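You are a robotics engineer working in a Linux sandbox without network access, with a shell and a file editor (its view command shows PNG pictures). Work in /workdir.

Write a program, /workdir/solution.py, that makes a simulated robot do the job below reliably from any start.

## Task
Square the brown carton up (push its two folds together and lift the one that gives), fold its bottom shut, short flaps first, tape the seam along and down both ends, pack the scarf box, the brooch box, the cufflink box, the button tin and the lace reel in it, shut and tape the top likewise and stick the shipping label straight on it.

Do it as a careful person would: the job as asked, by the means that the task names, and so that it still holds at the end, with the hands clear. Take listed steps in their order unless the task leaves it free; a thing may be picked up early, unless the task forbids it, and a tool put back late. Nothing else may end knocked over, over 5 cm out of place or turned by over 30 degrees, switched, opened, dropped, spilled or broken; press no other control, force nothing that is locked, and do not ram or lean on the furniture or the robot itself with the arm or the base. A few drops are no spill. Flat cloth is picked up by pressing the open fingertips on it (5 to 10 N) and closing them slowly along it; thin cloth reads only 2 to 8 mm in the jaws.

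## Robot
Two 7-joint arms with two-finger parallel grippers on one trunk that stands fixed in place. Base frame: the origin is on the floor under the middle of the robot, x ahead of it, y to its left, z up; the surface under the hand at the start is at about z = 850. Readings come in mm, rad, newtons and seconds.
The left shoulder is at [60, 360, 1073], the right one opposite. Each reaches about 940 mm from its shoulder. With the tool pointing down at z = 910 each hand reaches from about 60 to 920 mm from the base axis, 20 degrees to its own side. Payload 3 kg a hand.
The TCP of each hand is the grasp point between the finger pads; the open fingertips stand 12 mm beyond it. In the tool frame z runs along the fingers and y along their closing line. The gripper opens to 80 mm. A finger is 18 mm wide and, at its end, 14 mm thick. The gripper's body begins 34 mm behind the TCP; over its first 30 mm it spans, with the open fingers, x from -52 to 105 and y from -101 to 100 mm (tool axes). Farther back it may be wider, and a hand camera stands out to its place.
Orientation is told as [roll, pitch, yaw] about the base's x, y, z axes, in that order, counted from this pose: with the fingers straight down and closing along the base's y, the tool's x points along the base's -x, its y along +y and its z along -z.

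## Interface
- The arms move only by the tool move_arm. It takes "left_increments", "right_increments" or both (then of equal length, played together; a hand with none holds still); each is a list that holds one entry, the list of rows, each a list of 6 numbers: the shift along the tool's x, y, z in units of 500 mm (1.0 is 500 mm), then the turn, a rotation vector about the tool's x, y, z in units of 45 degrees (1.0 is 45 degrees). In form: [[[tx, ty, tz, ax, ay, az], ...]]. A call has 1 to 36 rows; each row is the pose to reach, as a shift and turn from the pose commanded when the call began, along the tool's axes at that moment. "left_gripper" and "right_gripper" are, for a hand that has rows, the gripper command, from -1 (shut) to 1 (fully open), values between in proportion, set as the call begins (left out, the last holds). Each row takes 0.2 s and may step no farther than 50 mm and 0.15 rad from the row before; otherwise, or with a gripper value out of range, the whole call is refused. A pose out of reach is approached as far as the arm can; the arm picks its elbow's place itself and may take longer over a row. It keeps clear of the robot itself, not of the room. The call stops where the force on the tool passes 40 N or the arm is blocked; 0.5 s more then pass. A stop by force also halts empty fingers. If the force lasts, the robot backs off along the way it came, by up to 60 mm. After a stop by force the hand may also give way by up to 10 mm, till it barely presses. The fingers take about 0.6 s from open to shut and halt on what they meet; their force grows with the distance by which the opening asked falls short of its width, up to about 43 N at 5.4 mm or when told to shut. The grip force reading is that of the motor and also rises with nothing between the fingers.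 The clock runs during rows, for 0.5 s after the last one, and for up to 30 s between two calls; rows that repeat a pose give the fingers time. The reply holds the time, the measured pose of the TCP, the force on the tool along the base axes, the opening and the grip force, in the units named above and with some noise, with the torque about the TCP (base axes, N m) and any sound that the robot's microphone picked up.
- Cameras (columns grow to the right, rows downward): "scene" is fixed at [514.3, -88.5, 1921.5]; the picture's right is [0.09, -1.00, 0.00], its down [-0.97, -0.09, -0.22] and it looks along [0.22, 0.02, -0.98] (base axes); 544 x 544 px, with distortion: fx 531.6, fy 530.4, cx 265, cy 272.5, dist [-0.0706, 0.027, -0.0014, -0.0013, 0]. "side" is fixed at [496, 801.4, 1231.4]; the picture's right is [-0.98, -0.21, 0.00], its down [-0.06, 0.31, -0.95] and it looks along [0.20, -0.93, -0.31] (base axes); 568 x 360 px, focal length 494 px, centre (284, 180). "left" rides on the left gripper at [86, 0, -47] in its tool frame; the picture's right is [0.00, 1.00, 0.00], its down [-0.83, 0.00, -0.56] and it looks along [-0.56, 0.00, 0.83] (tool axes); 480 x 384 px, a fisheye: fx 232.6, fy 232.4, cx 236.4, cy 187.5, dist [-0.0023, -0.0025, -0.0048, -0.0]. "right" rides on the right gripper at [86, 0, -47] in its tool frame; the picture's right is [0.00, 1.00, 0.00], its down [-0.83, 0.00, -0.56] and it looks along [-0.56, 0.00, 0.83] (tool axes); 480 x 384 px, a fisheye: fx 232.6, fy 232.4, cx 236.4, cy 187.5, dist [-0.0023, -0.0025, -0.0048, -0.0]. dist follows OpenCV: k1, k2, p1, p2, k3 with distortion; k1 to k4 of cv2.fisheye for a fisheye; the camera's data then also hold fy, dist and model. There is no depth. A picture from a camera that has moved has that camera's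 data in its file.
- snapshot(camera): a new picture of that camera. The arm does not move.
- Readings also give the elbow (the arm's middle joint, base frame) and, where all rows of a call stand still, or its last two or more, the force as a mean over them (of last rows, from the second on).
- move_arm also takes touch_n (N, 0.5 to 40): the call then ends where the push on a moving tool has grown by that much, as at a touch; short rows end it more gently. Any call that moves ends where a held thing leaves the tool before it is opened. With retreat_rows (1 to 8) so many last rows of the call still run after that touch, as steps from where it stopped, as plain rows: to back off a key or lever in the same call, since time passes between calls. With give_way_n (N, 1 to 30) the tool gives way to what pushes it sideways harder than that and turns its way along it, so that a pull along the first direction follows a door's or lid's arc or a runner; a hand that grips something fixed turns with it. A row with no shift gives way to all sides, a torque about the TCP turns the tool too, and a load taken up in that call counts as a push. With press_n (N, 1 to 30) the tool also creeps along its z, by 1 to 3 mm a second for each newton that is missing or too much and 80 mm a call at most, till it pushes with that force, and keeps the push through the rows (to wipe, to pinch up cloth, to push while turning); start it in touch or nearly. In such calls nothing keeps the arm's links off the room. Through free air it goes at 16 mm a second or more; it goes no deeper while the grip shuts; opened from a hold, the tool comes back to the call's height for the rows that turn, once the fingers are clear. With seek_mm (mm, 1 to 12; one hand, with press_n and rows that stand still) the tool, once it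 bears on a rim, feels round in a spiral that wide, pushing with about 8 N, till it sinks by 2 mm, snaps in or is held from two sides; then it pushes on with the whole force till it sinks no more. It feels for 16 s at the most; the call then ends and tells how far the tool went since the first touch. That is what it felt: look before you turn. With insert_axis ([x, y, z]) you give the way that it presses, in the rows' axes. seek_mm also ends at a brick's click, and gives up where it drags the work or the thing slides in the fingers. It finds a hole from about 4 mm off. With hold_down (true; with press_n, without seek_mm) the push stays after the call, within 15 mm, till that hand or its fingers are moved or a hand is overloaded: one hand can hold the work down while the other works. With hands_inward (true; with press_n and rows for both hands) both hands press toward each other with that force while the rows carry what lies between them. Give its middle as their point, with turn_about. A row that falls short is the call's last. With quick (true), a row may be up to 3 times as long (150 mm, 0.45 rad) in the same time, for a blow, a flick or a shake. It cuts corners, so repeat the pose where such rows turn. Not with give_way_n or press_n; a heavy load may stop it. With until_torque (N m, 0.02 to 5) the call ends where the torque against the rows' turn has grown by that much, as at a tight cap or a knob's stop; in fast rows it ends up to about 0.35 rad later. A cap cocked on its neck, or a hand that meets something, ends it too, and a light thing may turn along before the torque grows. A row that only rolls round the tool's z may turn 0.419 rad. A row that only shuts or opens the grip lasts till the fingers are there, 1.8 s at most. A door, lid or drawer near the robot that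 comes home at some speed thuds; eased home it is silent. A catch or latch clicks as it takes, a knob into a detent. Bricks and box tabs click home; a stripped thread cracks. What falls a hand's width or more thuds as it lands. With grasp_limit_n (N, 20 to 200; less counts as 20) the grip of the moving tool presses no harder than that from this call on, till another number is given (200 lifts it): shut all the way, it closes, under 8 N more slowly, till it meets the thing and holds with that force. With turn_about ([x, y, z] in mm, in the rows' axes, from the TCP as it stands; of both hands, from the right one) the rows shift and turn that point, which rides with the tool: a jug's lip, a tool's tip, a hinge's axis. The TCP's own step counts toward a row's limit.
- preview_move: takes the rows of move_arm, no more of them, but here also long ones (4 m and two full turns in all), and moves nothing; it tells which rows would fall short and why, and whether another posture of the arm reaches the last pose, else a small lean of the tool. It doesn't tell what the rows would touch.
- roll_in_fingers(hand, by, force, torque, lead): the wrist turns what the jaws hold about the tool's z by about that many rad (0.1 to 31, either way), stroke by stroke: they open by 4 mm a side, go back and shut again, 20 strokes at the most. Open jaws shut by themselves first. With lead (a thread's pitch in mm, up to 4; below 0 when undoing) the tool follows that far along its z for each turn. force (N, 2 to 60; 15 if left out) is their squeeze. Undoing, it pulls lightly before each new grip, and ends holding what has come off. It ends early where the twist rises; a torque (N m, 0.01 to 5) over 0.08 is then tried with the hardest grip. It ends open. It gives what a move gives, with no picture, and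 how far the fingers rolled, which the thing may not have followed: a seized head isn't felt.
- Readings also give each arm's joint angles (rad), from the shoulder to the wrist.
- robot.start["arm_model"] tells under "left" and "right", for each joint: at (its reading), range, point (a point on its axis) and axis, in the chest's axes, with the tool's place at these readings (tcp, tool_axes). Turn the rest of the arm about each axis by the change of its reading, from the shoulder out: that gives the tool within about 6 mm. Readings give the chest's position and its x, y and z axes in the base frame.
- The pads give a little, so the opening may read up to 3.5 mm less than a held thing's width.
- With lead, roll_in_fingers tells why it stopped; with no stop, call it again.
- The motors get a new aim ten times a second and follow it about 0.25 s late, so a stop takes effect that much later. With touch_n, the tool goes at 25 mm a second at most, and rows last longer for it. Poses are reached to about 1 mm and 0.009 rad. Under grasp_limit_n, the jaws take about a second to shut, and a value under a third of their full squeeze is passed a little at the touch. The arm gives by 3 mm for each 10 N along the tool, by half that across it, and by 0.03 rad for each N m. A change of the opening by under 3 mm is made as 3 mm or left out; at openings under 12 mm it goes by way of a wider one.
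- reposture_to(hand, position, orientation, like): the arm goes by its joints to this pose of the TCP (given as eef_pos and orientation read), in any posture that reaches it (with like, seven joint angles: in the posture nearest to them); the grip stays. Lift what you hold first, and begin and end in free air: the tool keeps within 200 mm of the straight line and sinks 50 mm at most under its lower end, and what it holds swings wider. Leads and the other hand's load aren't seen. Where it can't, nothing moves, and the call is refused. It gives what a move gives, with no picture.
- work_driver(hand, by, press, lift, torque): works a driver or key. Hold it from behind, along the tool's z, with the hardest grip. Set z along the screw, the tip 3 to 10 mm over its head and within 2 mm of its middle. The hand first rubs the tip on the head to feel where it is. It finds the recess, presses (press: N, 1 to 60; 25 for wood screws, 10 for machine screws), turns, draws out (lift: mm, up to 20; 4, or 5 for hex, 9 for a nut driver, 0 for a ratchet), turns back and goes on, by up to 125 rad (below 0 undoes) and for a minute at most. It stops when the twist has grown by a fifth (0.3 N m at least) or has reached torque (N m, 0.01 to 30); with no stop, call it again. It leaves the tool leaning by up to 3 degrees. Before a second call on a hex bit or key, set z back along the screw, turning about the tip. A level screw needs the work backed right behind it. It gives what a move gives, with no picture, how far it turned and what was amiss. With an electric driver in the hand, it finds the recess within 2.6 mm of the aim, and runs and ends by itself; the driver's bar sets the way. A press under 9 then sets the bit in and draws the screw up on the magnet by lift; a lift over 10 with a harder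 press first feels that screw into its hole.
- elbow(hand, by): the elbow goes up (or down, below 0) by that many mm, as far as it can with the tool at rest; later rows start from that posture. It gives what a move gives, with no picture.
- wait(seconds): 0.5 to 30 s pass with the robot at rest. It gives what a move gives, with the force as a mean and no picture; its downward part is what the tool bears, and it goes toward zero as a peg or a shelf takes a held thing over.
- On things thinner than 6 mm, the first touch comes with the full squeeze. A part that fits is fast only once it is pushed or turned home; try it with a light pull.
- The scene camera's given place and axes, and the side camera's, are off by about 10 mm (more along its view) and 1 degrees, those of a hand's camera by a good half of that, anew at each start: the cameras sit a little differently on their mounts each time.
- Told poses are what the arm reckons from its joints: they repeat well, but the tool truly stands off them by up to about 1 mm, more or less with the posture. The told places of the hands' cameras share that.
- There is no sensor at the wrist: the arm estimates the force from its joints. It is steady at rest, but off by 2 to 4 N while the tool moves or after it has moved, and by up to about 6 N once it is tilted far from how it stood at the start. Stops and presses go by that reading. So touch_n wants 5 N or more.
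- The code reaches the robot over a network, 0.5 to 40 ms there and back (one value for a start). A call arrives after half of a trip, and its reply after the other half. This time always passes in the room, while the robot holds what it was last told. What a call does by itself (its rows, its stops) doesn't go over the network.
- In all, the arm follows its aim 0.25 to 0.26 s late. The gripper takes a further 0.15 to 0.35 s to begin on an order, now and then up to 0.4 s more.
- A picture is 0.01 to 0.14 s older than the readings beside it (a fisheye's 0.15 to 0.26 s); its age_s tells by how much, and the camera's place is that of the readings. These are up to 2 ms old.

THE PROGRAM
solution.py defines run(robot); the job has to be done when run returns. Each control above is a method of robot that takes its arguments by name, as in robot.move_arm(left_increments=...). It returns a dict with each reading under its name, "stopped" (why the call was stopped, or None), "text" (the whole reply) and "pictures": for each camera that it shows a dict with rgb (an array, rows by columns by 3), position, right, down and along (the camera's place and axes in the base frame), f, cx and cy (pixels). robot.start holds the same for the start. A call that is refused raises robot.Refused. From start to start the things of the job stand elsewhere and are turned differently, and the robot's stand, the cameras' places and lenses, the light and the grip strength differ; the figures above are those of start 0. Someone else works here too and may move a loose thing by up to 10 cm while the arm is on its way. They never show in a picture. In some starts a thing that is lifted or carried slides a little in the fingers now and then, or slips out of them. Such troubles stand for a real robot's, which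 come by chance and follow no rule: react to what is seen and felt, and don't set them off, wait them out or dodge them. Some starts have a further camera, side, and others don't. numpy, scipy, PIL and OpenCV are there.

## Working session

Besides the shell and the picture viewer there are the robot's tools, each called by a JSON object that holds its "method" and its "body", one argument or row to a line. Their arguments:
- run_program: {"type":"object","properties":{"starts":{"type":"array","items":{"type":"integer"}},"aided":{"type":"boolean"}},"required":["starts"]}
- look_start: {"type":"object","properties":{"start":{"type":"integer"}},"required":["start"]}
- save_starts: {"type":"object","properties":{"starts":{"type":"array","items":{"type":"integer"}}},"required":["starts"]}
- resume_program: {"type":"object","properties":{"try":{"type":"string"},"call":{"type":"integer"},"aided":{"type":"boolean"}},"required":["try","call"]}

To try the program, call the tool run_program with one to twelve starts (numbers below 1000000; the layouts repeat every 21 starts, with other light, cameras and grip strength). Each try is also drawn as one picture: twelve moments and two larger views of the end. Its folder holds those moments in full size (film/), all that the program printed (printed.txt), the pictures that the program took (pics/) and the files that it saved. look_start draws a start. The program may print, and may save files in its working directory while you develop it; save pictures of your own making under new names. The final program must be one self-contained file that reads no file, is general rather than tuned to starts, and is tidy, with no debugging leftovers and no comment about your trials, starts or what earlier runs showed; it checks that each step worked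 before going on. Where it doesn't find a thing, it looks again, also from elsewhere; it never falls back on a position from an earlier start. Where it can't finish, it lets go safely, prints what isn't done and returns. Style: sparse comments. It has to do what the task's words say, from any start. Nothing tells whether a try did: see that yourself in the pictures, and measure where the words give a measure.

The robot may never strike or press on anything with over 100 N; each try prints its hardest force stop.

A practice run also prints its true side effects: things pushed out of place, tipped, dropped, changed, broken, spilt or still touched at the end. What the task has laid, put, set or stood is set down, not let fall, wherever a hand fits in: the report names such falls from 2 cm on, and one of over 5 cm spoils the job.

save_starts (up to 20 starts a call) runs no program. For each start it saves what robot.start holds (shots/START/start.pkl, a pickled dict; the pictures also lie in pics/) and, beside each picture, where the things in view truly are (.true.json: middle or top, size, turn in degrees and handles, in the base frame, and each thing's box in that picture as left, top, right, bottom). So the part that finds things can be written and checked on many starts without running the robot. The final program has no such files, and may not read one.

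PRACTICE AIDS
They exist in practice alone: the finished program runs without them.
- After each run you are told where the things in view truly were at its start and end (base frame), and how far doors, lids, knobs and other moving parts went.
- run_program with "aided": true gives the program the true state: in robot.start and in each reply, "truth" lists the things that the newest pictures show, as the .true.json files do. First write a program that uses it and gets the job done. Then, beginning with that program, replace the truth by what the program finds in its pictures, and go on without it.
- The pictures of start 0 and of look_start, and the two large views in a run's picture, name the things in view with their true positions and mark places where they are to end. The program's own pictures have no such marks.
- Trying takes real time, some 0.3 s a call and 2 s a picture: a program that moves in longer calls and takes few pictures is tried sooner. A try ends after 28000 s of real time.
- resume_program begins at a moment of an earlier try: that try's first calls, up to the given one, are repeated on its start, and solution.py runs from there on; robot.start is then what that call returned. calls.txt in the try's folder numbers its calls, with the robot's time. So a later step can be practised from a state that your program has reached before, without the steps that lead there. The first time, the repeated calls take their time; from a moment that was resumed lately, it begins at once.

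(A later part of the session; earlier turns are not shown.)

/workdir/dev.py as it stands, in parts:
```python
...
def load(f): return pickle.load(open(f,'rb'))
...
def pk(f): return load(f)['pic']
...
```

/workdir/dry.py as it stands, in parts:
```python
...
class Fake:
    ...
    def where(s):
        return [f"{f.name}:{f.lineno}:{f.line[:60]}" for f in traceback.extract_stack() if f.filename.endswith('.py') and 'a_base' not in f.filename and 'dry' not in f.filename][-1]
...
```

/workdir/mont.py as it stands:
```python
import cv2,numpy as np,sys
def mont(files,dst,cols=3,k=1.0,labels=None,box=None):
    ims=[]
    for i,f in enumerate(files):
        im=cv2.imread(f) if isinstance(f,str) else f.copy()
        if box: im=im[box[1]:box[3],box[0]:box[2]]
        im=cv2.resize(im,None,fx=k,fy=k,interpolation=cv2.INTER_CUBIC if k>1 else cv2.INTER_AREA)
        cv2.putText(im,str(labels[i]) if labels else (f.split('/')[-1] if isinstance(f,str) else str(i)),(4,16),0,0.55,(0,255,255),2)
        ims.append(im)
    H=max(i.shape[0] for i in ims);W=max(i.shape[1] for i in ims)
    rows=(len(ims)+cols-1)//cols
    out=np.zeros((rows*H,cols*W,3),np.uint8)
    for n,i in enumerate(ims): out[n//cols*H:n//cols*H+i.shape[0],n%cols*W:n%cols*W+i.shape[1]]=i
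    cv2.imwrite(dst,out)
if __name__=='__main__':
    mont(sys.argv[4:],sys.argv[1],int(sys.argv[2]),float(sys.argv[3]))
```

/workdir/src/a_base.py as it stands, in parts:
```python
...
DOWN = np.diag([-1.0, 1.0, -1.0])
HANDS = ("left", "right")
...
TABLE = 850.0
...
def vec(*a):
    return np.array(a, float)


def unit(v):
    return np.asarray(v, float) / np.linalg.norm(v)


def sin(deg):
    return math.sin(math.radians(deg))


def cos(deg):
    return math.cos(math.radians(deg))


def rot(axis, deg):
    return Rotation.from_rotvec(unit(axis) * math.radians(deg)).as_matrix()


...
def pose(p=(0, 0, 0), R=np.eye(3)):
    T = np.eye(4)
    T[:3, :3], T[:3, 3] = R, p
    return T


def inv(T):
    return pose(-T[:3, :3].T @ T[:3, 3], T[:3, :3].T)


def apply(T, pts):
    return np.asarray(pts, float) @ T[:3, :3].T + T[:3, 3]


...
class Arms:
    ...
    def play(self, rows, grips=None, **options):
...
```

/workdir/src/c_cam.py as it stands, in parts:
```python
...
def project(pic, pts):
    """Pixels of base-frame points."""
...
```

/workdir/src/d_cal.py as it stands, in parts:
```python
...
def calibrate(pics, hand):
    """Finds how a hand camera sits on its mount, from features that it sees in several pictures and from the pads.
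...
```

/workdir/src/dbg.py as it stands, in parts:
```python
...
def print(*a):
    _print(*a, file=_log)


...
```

```bash
cd /workdir && sed -i 's/^PADS = .*/PADS = np.array([(0, -44.9, 3.9), (0, 44.9, 3.9)])/' src/d_cal.py && cat > src/e_fit.py <<'EOF'


BINS = 12


def block(T, xs, ys, zs):
    """A box given by its extents in the frame T, as its own frame and half sizes."""
    span = np.array([xs, ys, zs], float)
    return T @ pose(span.mean(1)), np.abs(span[:, 1] - span[:, 0]) / 2


def hand_blocks(T, width):
    half = width / 2
    return [block(T, (-23, 23), (-104, 104), (-100, -31)), block(T, (-55, -20), (-19, 19), (-85, -40)),
            block(T, (-46, 46), (-46, 46), (-300, -100)),
            block(T, (-12, 12), (half - 2, half + 28), (-34, 15)), block(T, (-12, 12), (2 - half, -half - 28), (-34, 15))]


def hidden(eye, points, blocks, slack=0.0):
    """Which points a box stands in front of."""
    out = np.zeros(points.shape[:-1], bool)
    for T, half in blocks:
        start, way = apply(inv(T), eye), (points - eye) @ T[:3, :3] + 1e-9
        a, b = (-half + slack - start) / way, (half - slack - start) / way
        enter, leave = np.minimum(a, b).max(-1), np.maximum(a, b).min(-1)
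        out |= (enter < leave) & (leave > 0) & (enter < 1)
    return out


def outline(corners, closed=True, step=9.0):
    """Points along a chain of corners, each with the direction of its edge."""
    corners = np.asarray(corners, float)
    parts = []
    for a, b in zip(corners, np.roll(corners, -1, 0) if closed else corners[1:]):
        n = max(1, round(np.linalg.norm(b - a) / step))
        parts.append(np.c_[a + np.outer((np.arange(n) + 0.5) / n, b - a), np.tile(unit(b - a), (n, 1))])
    return np.vstack(parts)


def rectangle(xs, ys, z, step=9.0):
    return outline([(xs[0], ys[0], z), (xs[1], ys[0], z), (xs[1], ys[1], z), (xs[0], ys[1], z)], step=step)


def circle(x, y, z, radius, count=28):
    a = np.arange(count) * 2 * math.pi / count
    return np.c_[x + radius * np.cos(a), y + radius * np.sin(a), z + 0 * a, -np.sin(a), np.cos(a), 0 * a]


def carried(T, edges):
    return np.c_[apply(T, edges[:, :3]), edges[:, 3:] @ T[:3, :3].T]


def on_table(x, y, yaw):
    return pose(vec(x, y, TABLE), rot(Z, yaw))


class View:
    """A picture with how well an edge of each direction fits each of its pixels."""

    def __init__(self, pic, blocks):
        self.pic, self.blocks, self.maps = pic, blocks, {}
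        image = cv2.GaussianBlur(np.log(pic["rgb"].astype(np.float32) + 12), (0, 0), 0.8)
        gx, gy = (cv2.Scharr(image, -1, *d) / 32 for d in ((1, 0), (0, 1)))
        xx, xy, yy = ((a * b).sum(2) for a, b in ((gx, gx), (gx, gy), (gy, gy)))
        local = cv2.GaussianBlur(cv2.dilate(np.sqrt(xx + yy), np.ones((5, 5))), (0, 0), 1.5)
        rows, columns = np.indices(xx.shape)
        lens = np.hypot(columns - pic["cx"], rows - pic["cy"]) < 232
        self.sharp = []
        for k in range(BINS):
            c, s = cos(180 * k / BINS), sin(180 * k / BINS)
            along, across = xx * c * c + 2 * xy * c * s + yy * s * s, xx * s * s - 2 * xy * c * s + yy * c * c
            self.sharp.append(lens * np.maximum(np.sqrt(np.abs(across)) - 1.5 * np.sqrt(np.abs(along)), 0) / (local + 0.035))

    def scores(self, points, directions, blur):
        if blur not in self.maps:
            wide = np.ones((2 * blur + 1,) * 2)
            self.maps[blur] = np.vstack([cv2.GaussianBlur(cv2.dilate(m, wide), (0, 0), 0.6 * blur) if blur else m for m in self.sharp])
        height = len(self.sharp[0])
        px = project(self.pic, points)
        d = project(self.pic, points + directions) - px
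        k = np.round(np.arctan2(d[..., 1], d[..., 0]) * BINS / math.pi) % BINS
        rows = np.where((px[..., 1] > 1) & (px[..., 1] < height - 2), px[..., 1] + k * height, -9)
        return cv2.remap(self.maps[blur], px[..., 0].astype(np.float32), rows.astype(np.float32), cv2.INTER_LINEAR)

    def sees(self, points, blocks=()):
        px, eye = project(self.pic, points), self.pic["position"]
        inside = (np.hypot(px[..., 0] - self.pic["cx"], px[..., 1] - self.pic["cy"]) < 230) & (px[..., 1] > 2) & (px[..., 1] < 380)
        return inside & ~hidden(eye, points, self.blocks) & ~hidden(eye, points, blocks, 0.6)


def fit(views, model, place, spread, shape=(), play=()):
    """Lays a model's edges on the pictures. It stands on the table at place (x, y, yaw), give or take the spread (mm, degrees);
    the numbers of its shape may differ by their play. Returns place, shape and how well the edges fit, from 0 to 1."""
    place, shape, reach = np.array(place, float), np.array(shape, float), vec(spread[0], spread[0], spread[1])
    low, high = shape - play, shape + play
    size = np.linalg.norm(model(*shape)[0][:, :2], axis=1).max()
    scale = np.mean([np.linalg.norm(v.pic["position"] - vec(*place[:2], TABLE + 60)) / v.pic["f"] for v in views])

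    def rate(places, edges, shown, blur):
        c, s = np.cos(np.radians(places[:, 2:])), np.sin(np.radians(places[:, 2:]))
        total = 0
        for view, use in zip(views, shown):
            if use.any():
                x, y, z, dx, dy, dz = edges[use].T
                points = np.stack([places[:, :1] + c * x - s * y, places[:, 1:2] + s * x + c * y, TABLE + z + 0 * c], -1)
                total = total + view.scores(points, np.stack([c * dx - s * dy, s * dx + c * dy, dz + 0 * c], -1), blur).sum(1)
        return total + 0 * c[:, 0]

    def visible():
        T = on_table(*place)
        edges, blocks = model(*shape)
        return edges, [v.sees(apply(T, edges[:, :3]), [(T @ F, half) for F, half in blocks]) for v in views]

    step = max(2.0, min(9.0, spread[0] / 6))
    while True:
        blur = round(0.55 * step / scale - 0.2)
        edges, shown = visible()
        steps = vec(step, step, math.degrees(step / size))
        axes = [p + d * np.arange(-round(r / d), round(r / d) + 1) for p, r, d in zip(place, reach, steps)]
        places = np.stack(np.meshgrid(*axes), -1).reshape(-1, 3)
        thin = max(1, len(places) * len(edges) * len(views) // 6000000)
        rates = [rate(part, edges[::thin], [use[::thin] for use in shown], blur) for part in np.array_split(places, len(places) // 3000 + 1)]
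        place = places[np.concatenate(rates).argmax()]
        for i in np.flatnonzero(play):
            values = np.clip(shape[i] + np.linspace(-1, 1, 13) * (play[i] if step > 1.5 else 3 * step), low[i], high[i])
            shape[i] = max(values, key=lambda a: rate(place[None], model(*shape[:i], a, *shape[i + 1:])[0], shown, blur)[0])
        if step < 0.45:
            edges, shown = visible()
            return place, shape, rate(place[None], edges, shown, 0)[0] / max(np.sum(shown), len(edges) / 4)
        reach, step = 1.5 * steps * (reach > 0), step / 2
EOF
cat > t12.py <<'EOF'
exec(open('dev.py').read())
import os
def handpose(st,h): return pose(st[h+"_eef_pos"],Rotation.from_euler("xyz",st[h+"_orientation"]).as_matrix()@DOWN)
M={}
for d in sorted(glob.glob('runs/063_*')):
    for h in HANDS:
        fs=sorted(glob.glob(f'{d}/p*_{h}.pkl')); pics=[pk(f) for f in fs]; H=[handpose(load(f)['state'],h) for f in fs]
        m,n=calibrate(pics,H[-1]); M[d,h]=m
        subs=np.array([calibrate(pics[:k]+pics[k+1:],H[-1])[0] for k in range(4)])
        print(d[-7:],h,m,n,'max dev',np.abs(subs-m).max(0))
pickle.dump(M,open('mounts.pkl','wb'))
EOF
python t12.py
```

```text
_start1 left [ -0.55   0.77 -11.81  -0.09  -0.08  -0.4 ] 768 max dev [0.36 0.27 0.43 0.04 0.07 0.16]
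_start1 right [-3.43 -4.29  7.    0.27 -0.04 -0.21] 546 max dev [0.47 0.27 0.18 0.2  0.09 0.2 ]
start10 left [ 2.04 -1.07 -8.95 -0.42  0.08  0.04] 670 max dev [0.57 0.15 0.63 0.04 0.12 0.15]
start10 right [  2.89  -3.   -13.74  -0.36  -0.09  -0.03] 584 max dev [0.24 0.13 0.05 0.06 0.08 0.1 ]
start15 left [ 1.83  1.73  1.33 -0.59  0.42 -0.33] 655 max dev [0.32 0.16 0.22 0.13 0.13 0.13]
start15 right [-2.19  2.75  2.79  0.04  0.59  0.14] 562 max dev [0.06 0.29 0.05 0.15 0.06 0.04]
start19 left [  0.71   6.73 -12.49  -0.26   0.26  -0.3 ] 592 max dev [0.16 0.19 0.07 0.08 0.07 0.03]
start19 right [ 6.74 -2.61  6.7   0.39  0.47  0.28] 349 max dev [0.7  0.28 0.29 0.23 0.31 0.16]
_start3 left [-1.28 -6.57 18.24 -0.39  0.59 -0.47] 603 max dev [0.43 0.29 0.43 0.02 0.1  0.15]
_start3 right [ 2.55  1.39  7.56 -0.02  0.88 -0.41] 498 max dev [0.14 0.11 0.08 0.09 0.07 0.08]
_start4 left [-3.98 -4.35  1.76  0.32 -0.29 -0.04] 721 max dev [0.49 0.2  0.48 0.15 0.17 0.21]
_start4 right [ 1.71 -6.65 -5.58 -0.07 -0.53 -0.07] 503 max dev [0.13 0.06 0.3  0.1  0.02 0.11]
```

```bash
cd /workdir && ls && ls src exp && wc -l src/* && cat src/a_base.py src/c_cam.py src/d_cal.py src/e_fit.py
```

```text
__pycache__
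build.sh
dev.py
dry.py
exp
fit.py
last.sh
mont.py
mounts.pkl
pics
runs
shots
solution.py
src
start0
t1.py
t10.py
t11.py
t12.py
t2.py
t3.py
t4.py
t5.py
t6.py
t7.py
t8.py
t9.py
up.py
v
walls.py
exp:
e1.py
e10.py
e11.py
e12.py
e13.py
e14.py
e15.py
e16.py
e17.py
e18.py
e19.py
e2.py
e20.py
e21.py
e22.py
e23.py
e24.py
e25.py
e26.py
e27.py
e28.py
e29.py
e3.py
e30.py
e31.py
e32.py
e4.py
e5.py
e6.py
e7.py
e8.py
e9.py

src:
a_base.py
b_kin.py
c_cam.py
d_cal.py
dbg.py
e_fit.py
m_steps.py
n_tape.py
o_pack.py
p_label.py
z_model.txt
  172 src/a_base.py
   46 src/b_kin.py
   59 src/c_cam.py
   68 src/d_cal.py
  132 src/dbg.py
  130 src/e_fit.py
  234 src/m_steps.py
  115 src/n_tape.py
   69 src/o_pack.py
    6 src/p_label.py
    3 src/z_model.txt
 1034 total
import itertools
import math

import cv2
import numpy as np
from scipy.optimize import least_squares
from scipy.spatial.transform import Rotation, Slerp

X, Y, Z = np.eye(3)
DOWN = np.diag([-1.0, 1.0, -1.0])
HANDS = ("left", "right")
CAMERA = np.array([86.0, 0.0, -47.0])
TABLE = 850.0


class Failed(Exception):
    pass


def vec(*a):
    return np.array(a, float)


def unit(v):
    return np.asarray(v, float) / np.linalg.norm(v)


def sin(deg):
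    return math.sin(math.radians(deg))


def cos(deg):
    return math.cos(math.radians(deg))


def rot(axis, deg):
    return Rotation.from_rotvec(unit(axis) * math.radians(deg)).as_matrix()


def rotvec(R):
    return Rotation.from_matrix(R).as_rotvec()


def wrap(deg, period=360.0):
    return (deg + period / 2) % period - period / 2


def pose(p=(0, 0, 0), R=np.eye(3)):
    T = np.eye(4)
    T[:3, :3], T[:3, 3] = R, p
    return T


def inv(T):
    return pose(-T[:3, :3].T @ T[:3, 3], T[:3, :3].T)


def apply(T, pts):
    return np.asarray(pts, float) @ T[:3, :3].T + T[:3, 3]


def shifted(T, d):
    return pose(T[:3, 3] + d, T[:3, :3])


def aim(z, x):
    """Tool axes with the fingers along z and the camera side towards x."""
    z = unit(z)
    x = unit(x - np.dot(x, z) * z)
    return np.column_stack([x, np.cross(z, x), z])


def turned(T, point, axis, deg):
    R = rot(axis, deg)
    return pose(point - R @ point, R) @ T


def blend(A, B, t):
    R = A[:3, :3] @ Rotation.from_rotvec(t * rotvec(A[:3, :3].T @ B[:3, :3])).as_matrix()
    return pose(A[:3, 3] + t * (B[:3, 3] - A[:3, 3]), R)


def gap(A, B):
    return np.linalg.norm(A[:3, 3] - B[:3, 3]), np.linalg.norm(rotvec(A[:3, :3].T @ B[:3, :3]))


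class Arms:
    """Moves both hands through poses given in the base frame."""

    def __init__(self, robot):
        self.robot = robot
        self.last = robot.start
        self.cmd = {h: self.at(h) for h in HANDS}
        self.chain = {h: Chain(robot.start, h) for h in HANDS}

    def at(self, hand):
        R = Rotation.from_euler("xyz", self.last[hand + "_orientation"]).as_matrix()
        return pose(self.last[hand + "_eef_pos"], R @ DOWN)

    def force(self, hand):
        return np.array(self.last[hand + "_force"])

    def width(self, hand):
        return self.last[hand + "_grip_width"]

    def joints(self, hand):
        return np.array(self.last[hand + "_joint angles"])

    def sync(self, *hands):
        for h in hands or HANDS:
            self.cmd[h] = self.at(h)

    def play(self, rows, grips=None, **options):
        args = dict(options)
        for h, poses in rows.items():
            back = inv(self.cmd[h])
            steps = [back @ T for T in poses]
            args[h + "_increments"] = [[[*map(float, S[:3, 3] / 500), *map(float, rotvec(S[:3, :3]) / (math.pi / 4))]
                                        for S in steps]]
            if grips and grips.get(h) is not None:
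                args[h + "_gripper"] = float(np.clip(grips[h] / 40 - 1, -1, 1))
        self.last = self.robot.move_arm(**args)
        short = [h for h in rows if h + " hand out of reach" in self.last["text"]]
        for h, poses in rows.items():
            self.cmd[h] = self.at(h) if self.last["stopped"] or h in short else poses[-1]
        if short:
            raise Failed(next(line for line in self.last["text"].split("\n") if "out of reach" in line))
        return self.last["stopped"]

    def move(self, left=None, right=None, step=40.0, turn=0.13, grips=None, hold=0, **options):
        """Goes through the given poses; returns why it stopped, or None."""
        ways = {h: [w] if isinstance(w, np.ndarray) else list(w)
                for h, w in zip(HANDS, (left, right)) if w is not None}
        count = max(map(len, ways.values()))
        ways = {h: [self.cmd[h]] + w + w[-1:] * (count - len(w)) for h, w in ways.items()}
        rows = {h: [] for h in ways}
        for i in range(count):
            gaps = [gap(w[i], w[i + 1]) for w in ways.values()]
            n = max(1, *(math.ceil(max(d / step, a / turn) - 1e-6) for d, a in gaps))
            for h, w in ways.items():
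                rows[h] += [blend(w[i], w[i + 1], (k + 1) / n) for k in range(n)]
        rows = {h: r + r[-1:] * hold for h, r in rows.items()}
        total = len(next(iter(rows.values())))
        for i in range(0, total, 36):
            stop = self.play({h: r[i:i + 36] for h, r in rows.items()}, grips if i == 0 else None, **options)
            if stop:
                return stop
        return None

    def go(self, hand, way, grip=None, **options):
        return self.move(**{hand: way}, grips={hand: grip}, **options)

    def grip(self, hand, width, **options):
        self.go(hand, self.cmd[hand], grip=width, hold=3, **options)
        return self.width(hand)

    def reposture(self, hand, T, like=None):
        angles = Rotation.from_matrix(T[:3, :3] @ DOWN).as_euler("xyz")
        args = {} if like is None else {"like": [float(q) for q in like]}
        self.last = self.robot.reposture_to(hand=hand, position=T[:3, 3].tolist(), orientation=angles.tolist(), **args)
        self.sync(hand)

    def ready(self, hand, T):
        """Rises clear of the table and takes the pose with the elbow out."""
        if self.cmd[hand][2, 3] < 1150:
            here = self.cmd[hand][:3, 3]
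            back = min(0, 620 - here[0])
            self.go(hand, [shifted(self.cmd[hand], vec(back * k, 0, (1160 - here[2]) * h)) for k, h in ((0.3, 0.6), (1, 1))])
        self.reposture(hand, T, self.chain[hand].elbow_out(T))

    def look(self, camera):
        return self.robot.snapshot(camera=camera)["pictures"][camera]


def camera_axes(pic):
    return Rotation.from_matrix(np.column_stack([pic["right"], pic["down"], pic["along"]])).as_matrix()


def project(pic, pts):
    """Pixels of base-frame points."""
    c = (np.asarray(pts, float) - pic["position"]) @ camera_axes(pic)
    x, y, z = c[..., 0], c[..., 1], c[..., 2]
    k = pic.get("dist", np.zeros(5))
    if pic.get("model") == "fisheye":
        r = np.hypot(x, y) + 1e-9
        t = np.minimum(np.arctan2(r, z), 1.45)
        s = t * (1 + k[0] * t**2 + k[1] * t**4 + k[2] * t**6 + k[3] * t**8) / r
        u, v = x * s, y * s
    else:
        z = np.maximum(z, 1)
        x, y = np.clip(x / z, -1.2, 1.2), np.clip(y / z, -1.2, 1.2)
        r = x * x + y * y
        s = 1 + k[0] * r + k[1] * r**2 + k[4] * r**3
        u = x * s + 2 * k[2] * x * y + k[3] * (r + 2 * x * x)
        v = y * s + k[2] * (r + 2 * y * y) + 2 * k[3] * x * y
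    return np.stack([pic["cx"] + pic["f"] * u, pic["cy"] + pic.get("fy", pic["f"]) * v], -1)


def rays(pic, px):
    """Unit base-frame directions through pixels."""
    px = np.asarray(px, float)
    K = np.array([[pic["f"], 0, pic["cx"]], [0, pic.get("fy", pic["f"]), pic["cy"]], [0, 0, 1]])
    k = np.asarray(pic.get("dist", np.zeros(5)), float)
    undo = cv2.fisheye.undistortPoints if pic.get("model") == "fisheye" else cv2.undistortPoints
    n = undo(px.reshape(-1, 1, 2), K, k).reshape(-1, 2)
    d = np.column_stack([n, np.ones(len(n))]) @ camera_axes(pic).T
    return (d / np.linalg.norm(d, axis=1, keepdims=True)).reshape(*px.shape[:-1], 3)


def on_level(pic, px, z):
    d = rays(pic, px)
    return pic["position"] + d * ((z - pic["position"][2]) / d[..., 2:])


def sample(pic, pts, image=None):
    px = project(pic, pts).astype(np.float32)
    return cv2.remap(pic["rgb"] if image is None else image, px[..., 0], px[..., 1], cv2.INTER_LINEAR)


def plan_view(pic, T, xs, ys, image=None):
    """The picture laid onto the plane z = 0 of the frame T; rows follow ys, columns xs."""
    gx, gy = np.meshgrid(xs, ys)
    return sample(pic, apply(T, np.stack([gx, gy, 0 * gx], -1)), image)


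def viewing(target, distance, heading, dip):
    """The hand whose camera looks at the target from that distance."""
    level = vec(cos(heading), sin(heading), 0)
    z = level * cos(dip + 34) - Z * sin(dip + 34)
    R = aim(z, -level * sin(dip + 34) - Z * cos(dip + 34))
    return pose(target - distance * (level * cos(dip) - Z * sin(dip)) - R @ CAMERA, R)


PADS = np.array([(0, -44.9, 3.9), (0, 44.9, 3.9)])


def clear_view(px):
    """Which pixels of a hand camera show neither its own gripper nor the rim of the lens."""
    u, v = px[..., 0] - 238, px[..., 1]
    return (np.hypot(u, v - 190) < 236) & (v > 2) & (v < 318) & ((v < 246) | (np.abs(u) > 165))


def mounted(pic, mount):
    """The picture with its camera's place corrected by a shift (mm) and a turn (degrees) in its own axes."""
    R = camera_axes(pic)
    right, down, along = (R @ cv2.Rodrigues(np.radians(mount[3:]))[0]).T
    return {**pic, "position": pic["position"] + R @ mount[:3], "right": right, "down": down, "along": along}


def find_pads(pics):
    """Pixels of the two open finger pads: what stays black in all pictures."""
    bright = cv2.GaussianBlur(np.max([pic["rgb"].max(2) for pic in pics], 0), (0, 0), 0.7).astype(float)
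    pads = []
    for left in (85, 245):
        part = bright[205:335, left:left + 150]
        dark = np.percentile(part, 1.5)
        _, _, stats, middles = cv2.connectedComponentsWithStats((part < 0.6 * dark + 0.4 * np.median(part)).astype(np.uint8))
        pads.append(middles[1 + stats[1:, 4].argmax()] + (left, 205))
    return np.array(pads)


def calibrate(pics, hand):
    """Finds how a hand camera sits on its mount, from features that it sees in several pictures and from the pads.

    The hand's pose is that of the last picture."""
    pads, seen = apply(hand, PADS), find_pads(pics)
    sift, found = cv2.SIFT_create(1500, contrastThreshold=0.012), []
    for pic in pics:
        keys, marks = sift.detectAndCompute(cv2.cvtColor(pic["rgb"], cv2.COLOR_RGB2GRAY), None)
        px = np.array([k.pt for k in keys]) - 0.25
        use = clear_view(px) | ((np.abs(px[:, 0] - 238) < 60) & (px[:, 1] < 325))
        marks = np.sqrt(marks[use] / marks[use].sum(1, keepdims=True))
        found.append((rays(pic, px[use]) @ camera_axes(pic), marks))

    def skew(mount, i, j, a, b):
        """How far, in pixels, two rays pass each other."""
        p, q = mounted(pics[i], mount), mounted(pics[j], mount)
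        a, b, base = a @ camera_axes(p).T, b @ camera_axes(q).T, q["position"] - p["position"]
        n, m = np.cross(base, a), np.cross(base, b)
        return p["f"] * (n * b).sum(-1) / np.sqrt((n * n).sum(-1) + (m * m).sum(-1))

    def errors(mount):
        off = (project(mounted(pics[-1], mount), pads) - seen).ravel()
        return np.concatenate([skew(mount, *pair) for pair in pairs] + [np.tile(off / 3, 30), mount / np.repeat((20, 2), 3)])

    mount = np.zeros(6)
    for gate, scale in ((22, 3), (4, 0.6)):
        pairs = []
        for i, j in itertools.combinations(range(len(pics)), 2):
            (a, marks), (b, others) = found[i], found[j]
            distance = np.sqrt(np.maximum(2 - 2 * marks @ others.T, 0))
            distance[np.abs(skew(mount, i, j, a[:, None], b[None])) > gate] = 1
            best = distance.argmin(1)
            first, second = np.partition(distance, 1, axis=1)[:, :2].T
            good = (first < 0.42) & (first < 0.8 * second) & (distance.argmin(0)[best] == np.arange(len(a)))
            pairs.append((i, j, a[good], b[best[good]]))
        fit = least_squares(errors, mount, loss="cauchy", f_scale=scale)
        mount = fit.x
    return mount, int((np.abs(fit.fun) < 1).sum())


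BINS = 12


def block(T, xs, ys, zs):
    """A box given by its extents in the frame T, as its own frame and half sizes."""
    span = np.array([xs, ys, zs], float)
    return T @ pose(span.mean(1)), np.abs(span[:, 1] - span[:, 0]) / 2


def hand_blocks(T, width):
    half = width / 2
    return [block(T, (-23, 23), (-104, 104), (-100, -31)), block(T, (-55, -20), (-19, 19), (-85, -40)),
            block(T, (-46, 46), (-46, 46), (-300, -100)),
            block(T, (-12, 12), (half - 2, half + 28), (-34, 15)), block(T, (-12, 12), (2 - half, -half - 28), (-34, 15))]


def hidden(eye, points, blocks, slack=0.0):
    """Which points a box stands in front of."""
    out = np.zeros(points.shape[:-1], bool)
    for T, half in blocks:
        start, way = apply(inv(T), eye), (points - eye) @ T[:3, :3] + 1e-9
        a, b = (-half + slack - start) / way, (half - slack - start) / way
        enter, leave = np.minimum(a, b).max(-1), np.maximum(a, b).min(-1)
        out |= (enter < leave) & (leave > 0) & (enter < 1)
    return out


def outline(corners, closed=True, step=9.0):
    """Points along a chain of corners, each with the direction of its edge."""
    corners = np.asarray(corners, float)
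    parts = []
    for a, b in zip(corners, np.roll(corners, -1, 0) if closed else corners[1:]):
        n = max(1, round(np.linalg.norm(b - a) / step))
        parts.append(np.c_[a + np.outer((np.arange(n) + 0.5) / n, b - a), np.tile(unit(b - a), (n, 1))])
    return np.vstack(parts)


def rectangle(xs, ys, z, step=9.0):
    return outline([(xs[0], ys[0], z), (xs[1], ys[0], z), (xs[1], ys[1], z), (xs[0], ys[1], z)], step=step)


def circle(x, y, z, radius, count=28):
    a = np.arange(count) * 2 * math.pi / count
    return np.c_[x + radius * np.cos(a), y + radius * np.sin(a), z + 0 * a, -np.sin(a), np.cos(a), 0 * a]


def carried(T, edges):
    return np.c_[apply(T, edges[:, :3]), edges[:, 3:] @ T[:3, :3].T]


def on_table(x, y, yaw):
    return pose(vec(x, y, TABLE), rot(Z, yaw))


class View:
    """A picture with how well an edge of each direction fits each of its pixels."""

    def __init__(self, pic, blocks):
        self.pic, self.blocks, self.maps = pic, blocks, {}
        image = cv2.GaussianBlur(np.log(pic["rgb"].astype(np.float32) + 12), (0, 0), 0.8)
        gx, gy = (cv2.Scharr(image, -1, *d) / 32 for d in ((1, 0), (0, 1)))
        xx, xy, yy = ((a * b).sum(2) for a, b in ((gx, gx), (gx, gy), (gy, gy)))
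        local = cv2.GaussianBlur(cv2.dilate(np.sqrt(xx + yy), np.ones((5, 5))), (0, 0), 1.5)
        rows, columns = np.indices(xx.shape)
        lens = np.hypot(columns - pic["cx"], rows - pic["cy"]) < 232
        self.sharp = []
        for k in range(BINS):
            c, s = cos(180 * k / BINS), sin(180 * k / BINS)
            along, across = xx * c * c + 2 * xy * c * s + yy * s * s, xx * s * s - 2 * xy * c * s + yy * c * c
            self.sharp.append(lens * np.maximum(np.sqrt(np.abs(across)) - 1.5 * np.sqrt(np.abs(along)), 0) / (local + 0.035))

    def scores(self, points, directions, blur):
        if blur not in self.maps:
            wide = np.ones((2 * blur + 1,) * 2)
            self.maps[blur] = np.vstack([cv2.GaussianBlur(cv2.dilate(m, wide), (0, 0), 0.6 * blur) if blur else m for m in self.sharp])
        height = len(self.sharp[0])
        px = project(self.pic, points)
        d = project(self.pic, points + directions) - px
        k = np.round(np.arctan2(d[..., 1], d[..., 0]) * BINS / math.pi) % BINS
        rows = np.where((px[..., 1] > 1) & (px[..., 1] < height - 2), px[..., 1] + k * height, -9)
        return cv2.remap(self.maps[blur], px[..., 0].astype(np.float32), rows.astype(np.float32), cv2.INTER_LINEAR)

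    def sees(self, points, blocks=()):
        px, eye = project(self.pic, points), self.pic["position"]
        inside = (np.hypot(px[..., 0] - self.pic["cx"], px[..., 1] - self.pic["cy"]) < 230) & (px[..., 1] > 2) & (px[..., 1] < 380)
        return inside & ~hidden(eye, points, self.blocks) & ~hidden(eye, points, blocks, 0.6)


def fit(views, model, place, spread, shape=(), play=()):
    """Lays a model's edges on the pictures. It stands on the table at place (x, y, yaw), give or take the spread (mm, degrees);
    the numbers of its shape may differ by their play. Returns place, shape and how well the edges fit, from 0 to 1."""
    place, shape, reach = np.array(place, float), np.array(shape, float), vec(spread[0], spread[0], spread[1])
    low, high = shape - play, shape + play
    size = np.linalg.norm(model(*shape)[0][:, :2], axis=1).max()
    scale = np.mean([np.linalg.norm(v.pic["position"] - vec(*place[:2], TABLE + 60)) / v.pic["f"] for v in views])

    def rate(places, edges, shown, blur):
        c, s = np.cos(np.radians(places[:, 2:])), np.sin(np.radians(places[:, 2:]))
        total = 0
        for view, use in zip(views, shown):
            if use.any():
                x, y, z, dx, dy, dz = edges[use].T
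                points = np.stack([places[:, :1] + c * x - s * y, places[:, 1:2] + s * x + c * y, TABLE + z + 0 * c], -1)
                total = total + view.scores(points, np.stack([c * dx - s * dy, s * dx + c * dy, dz + 0 * c], -1), blur).sum(1)
        return total + 0 * c[:, 0]

    def visible():
        T = on_table(*place)
        edges, blocks = model(*shape)
        return edges, [v.sees(apply(T, edges[:, :3]), [(T @ F, half) for F, half in blocks]) for v in views]

    step = max(2.0, min(9.0, spread[0] / 6))
    while True:
        blur = round(0.55 * step / scale - 0.2)
        edges, shown = visible()
        steps = vec(step, step, math.degrees(step / size))
        axes = [p + d * np.arange(-round(r / d), round(r / d) + 1) for p, r, d in zip(place, reach, steps)]
        places = np.stack(np.meshgrid(*axes), -1).reshape(-1, 3)
        thin = max(1, len(places) * len(edges) * len(views) // 6000000)
        rates = [rate(part, edges[::thin], [use[::thin] for use in shown], blur) for part in np.array_split(places, len(places) // 3000 + 1)]
        place = places[np.concatenate(rates).argmax()]
        for i in np.flatnonzero(play):
            values = np.clip(shape[i] + np.linspace(-1, 1, 13) * (play[i] if step > 1.5 else 3 * step), low[i], high[i])
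            shape[i] = max(values, key=lambda a: rate(place[None], model(*shape[:i], a, *shape[i + 1:])[0], shown, blur)[0])
        if step < 0.45:
            edges, shown = visible()
            return place, shape, rate(place[None], edges, shown, 0)[0] / max(np.sum(shown), len(edges) / 4)
        reach, step = 1.5 * steps * (reach > 0), step / 2
```

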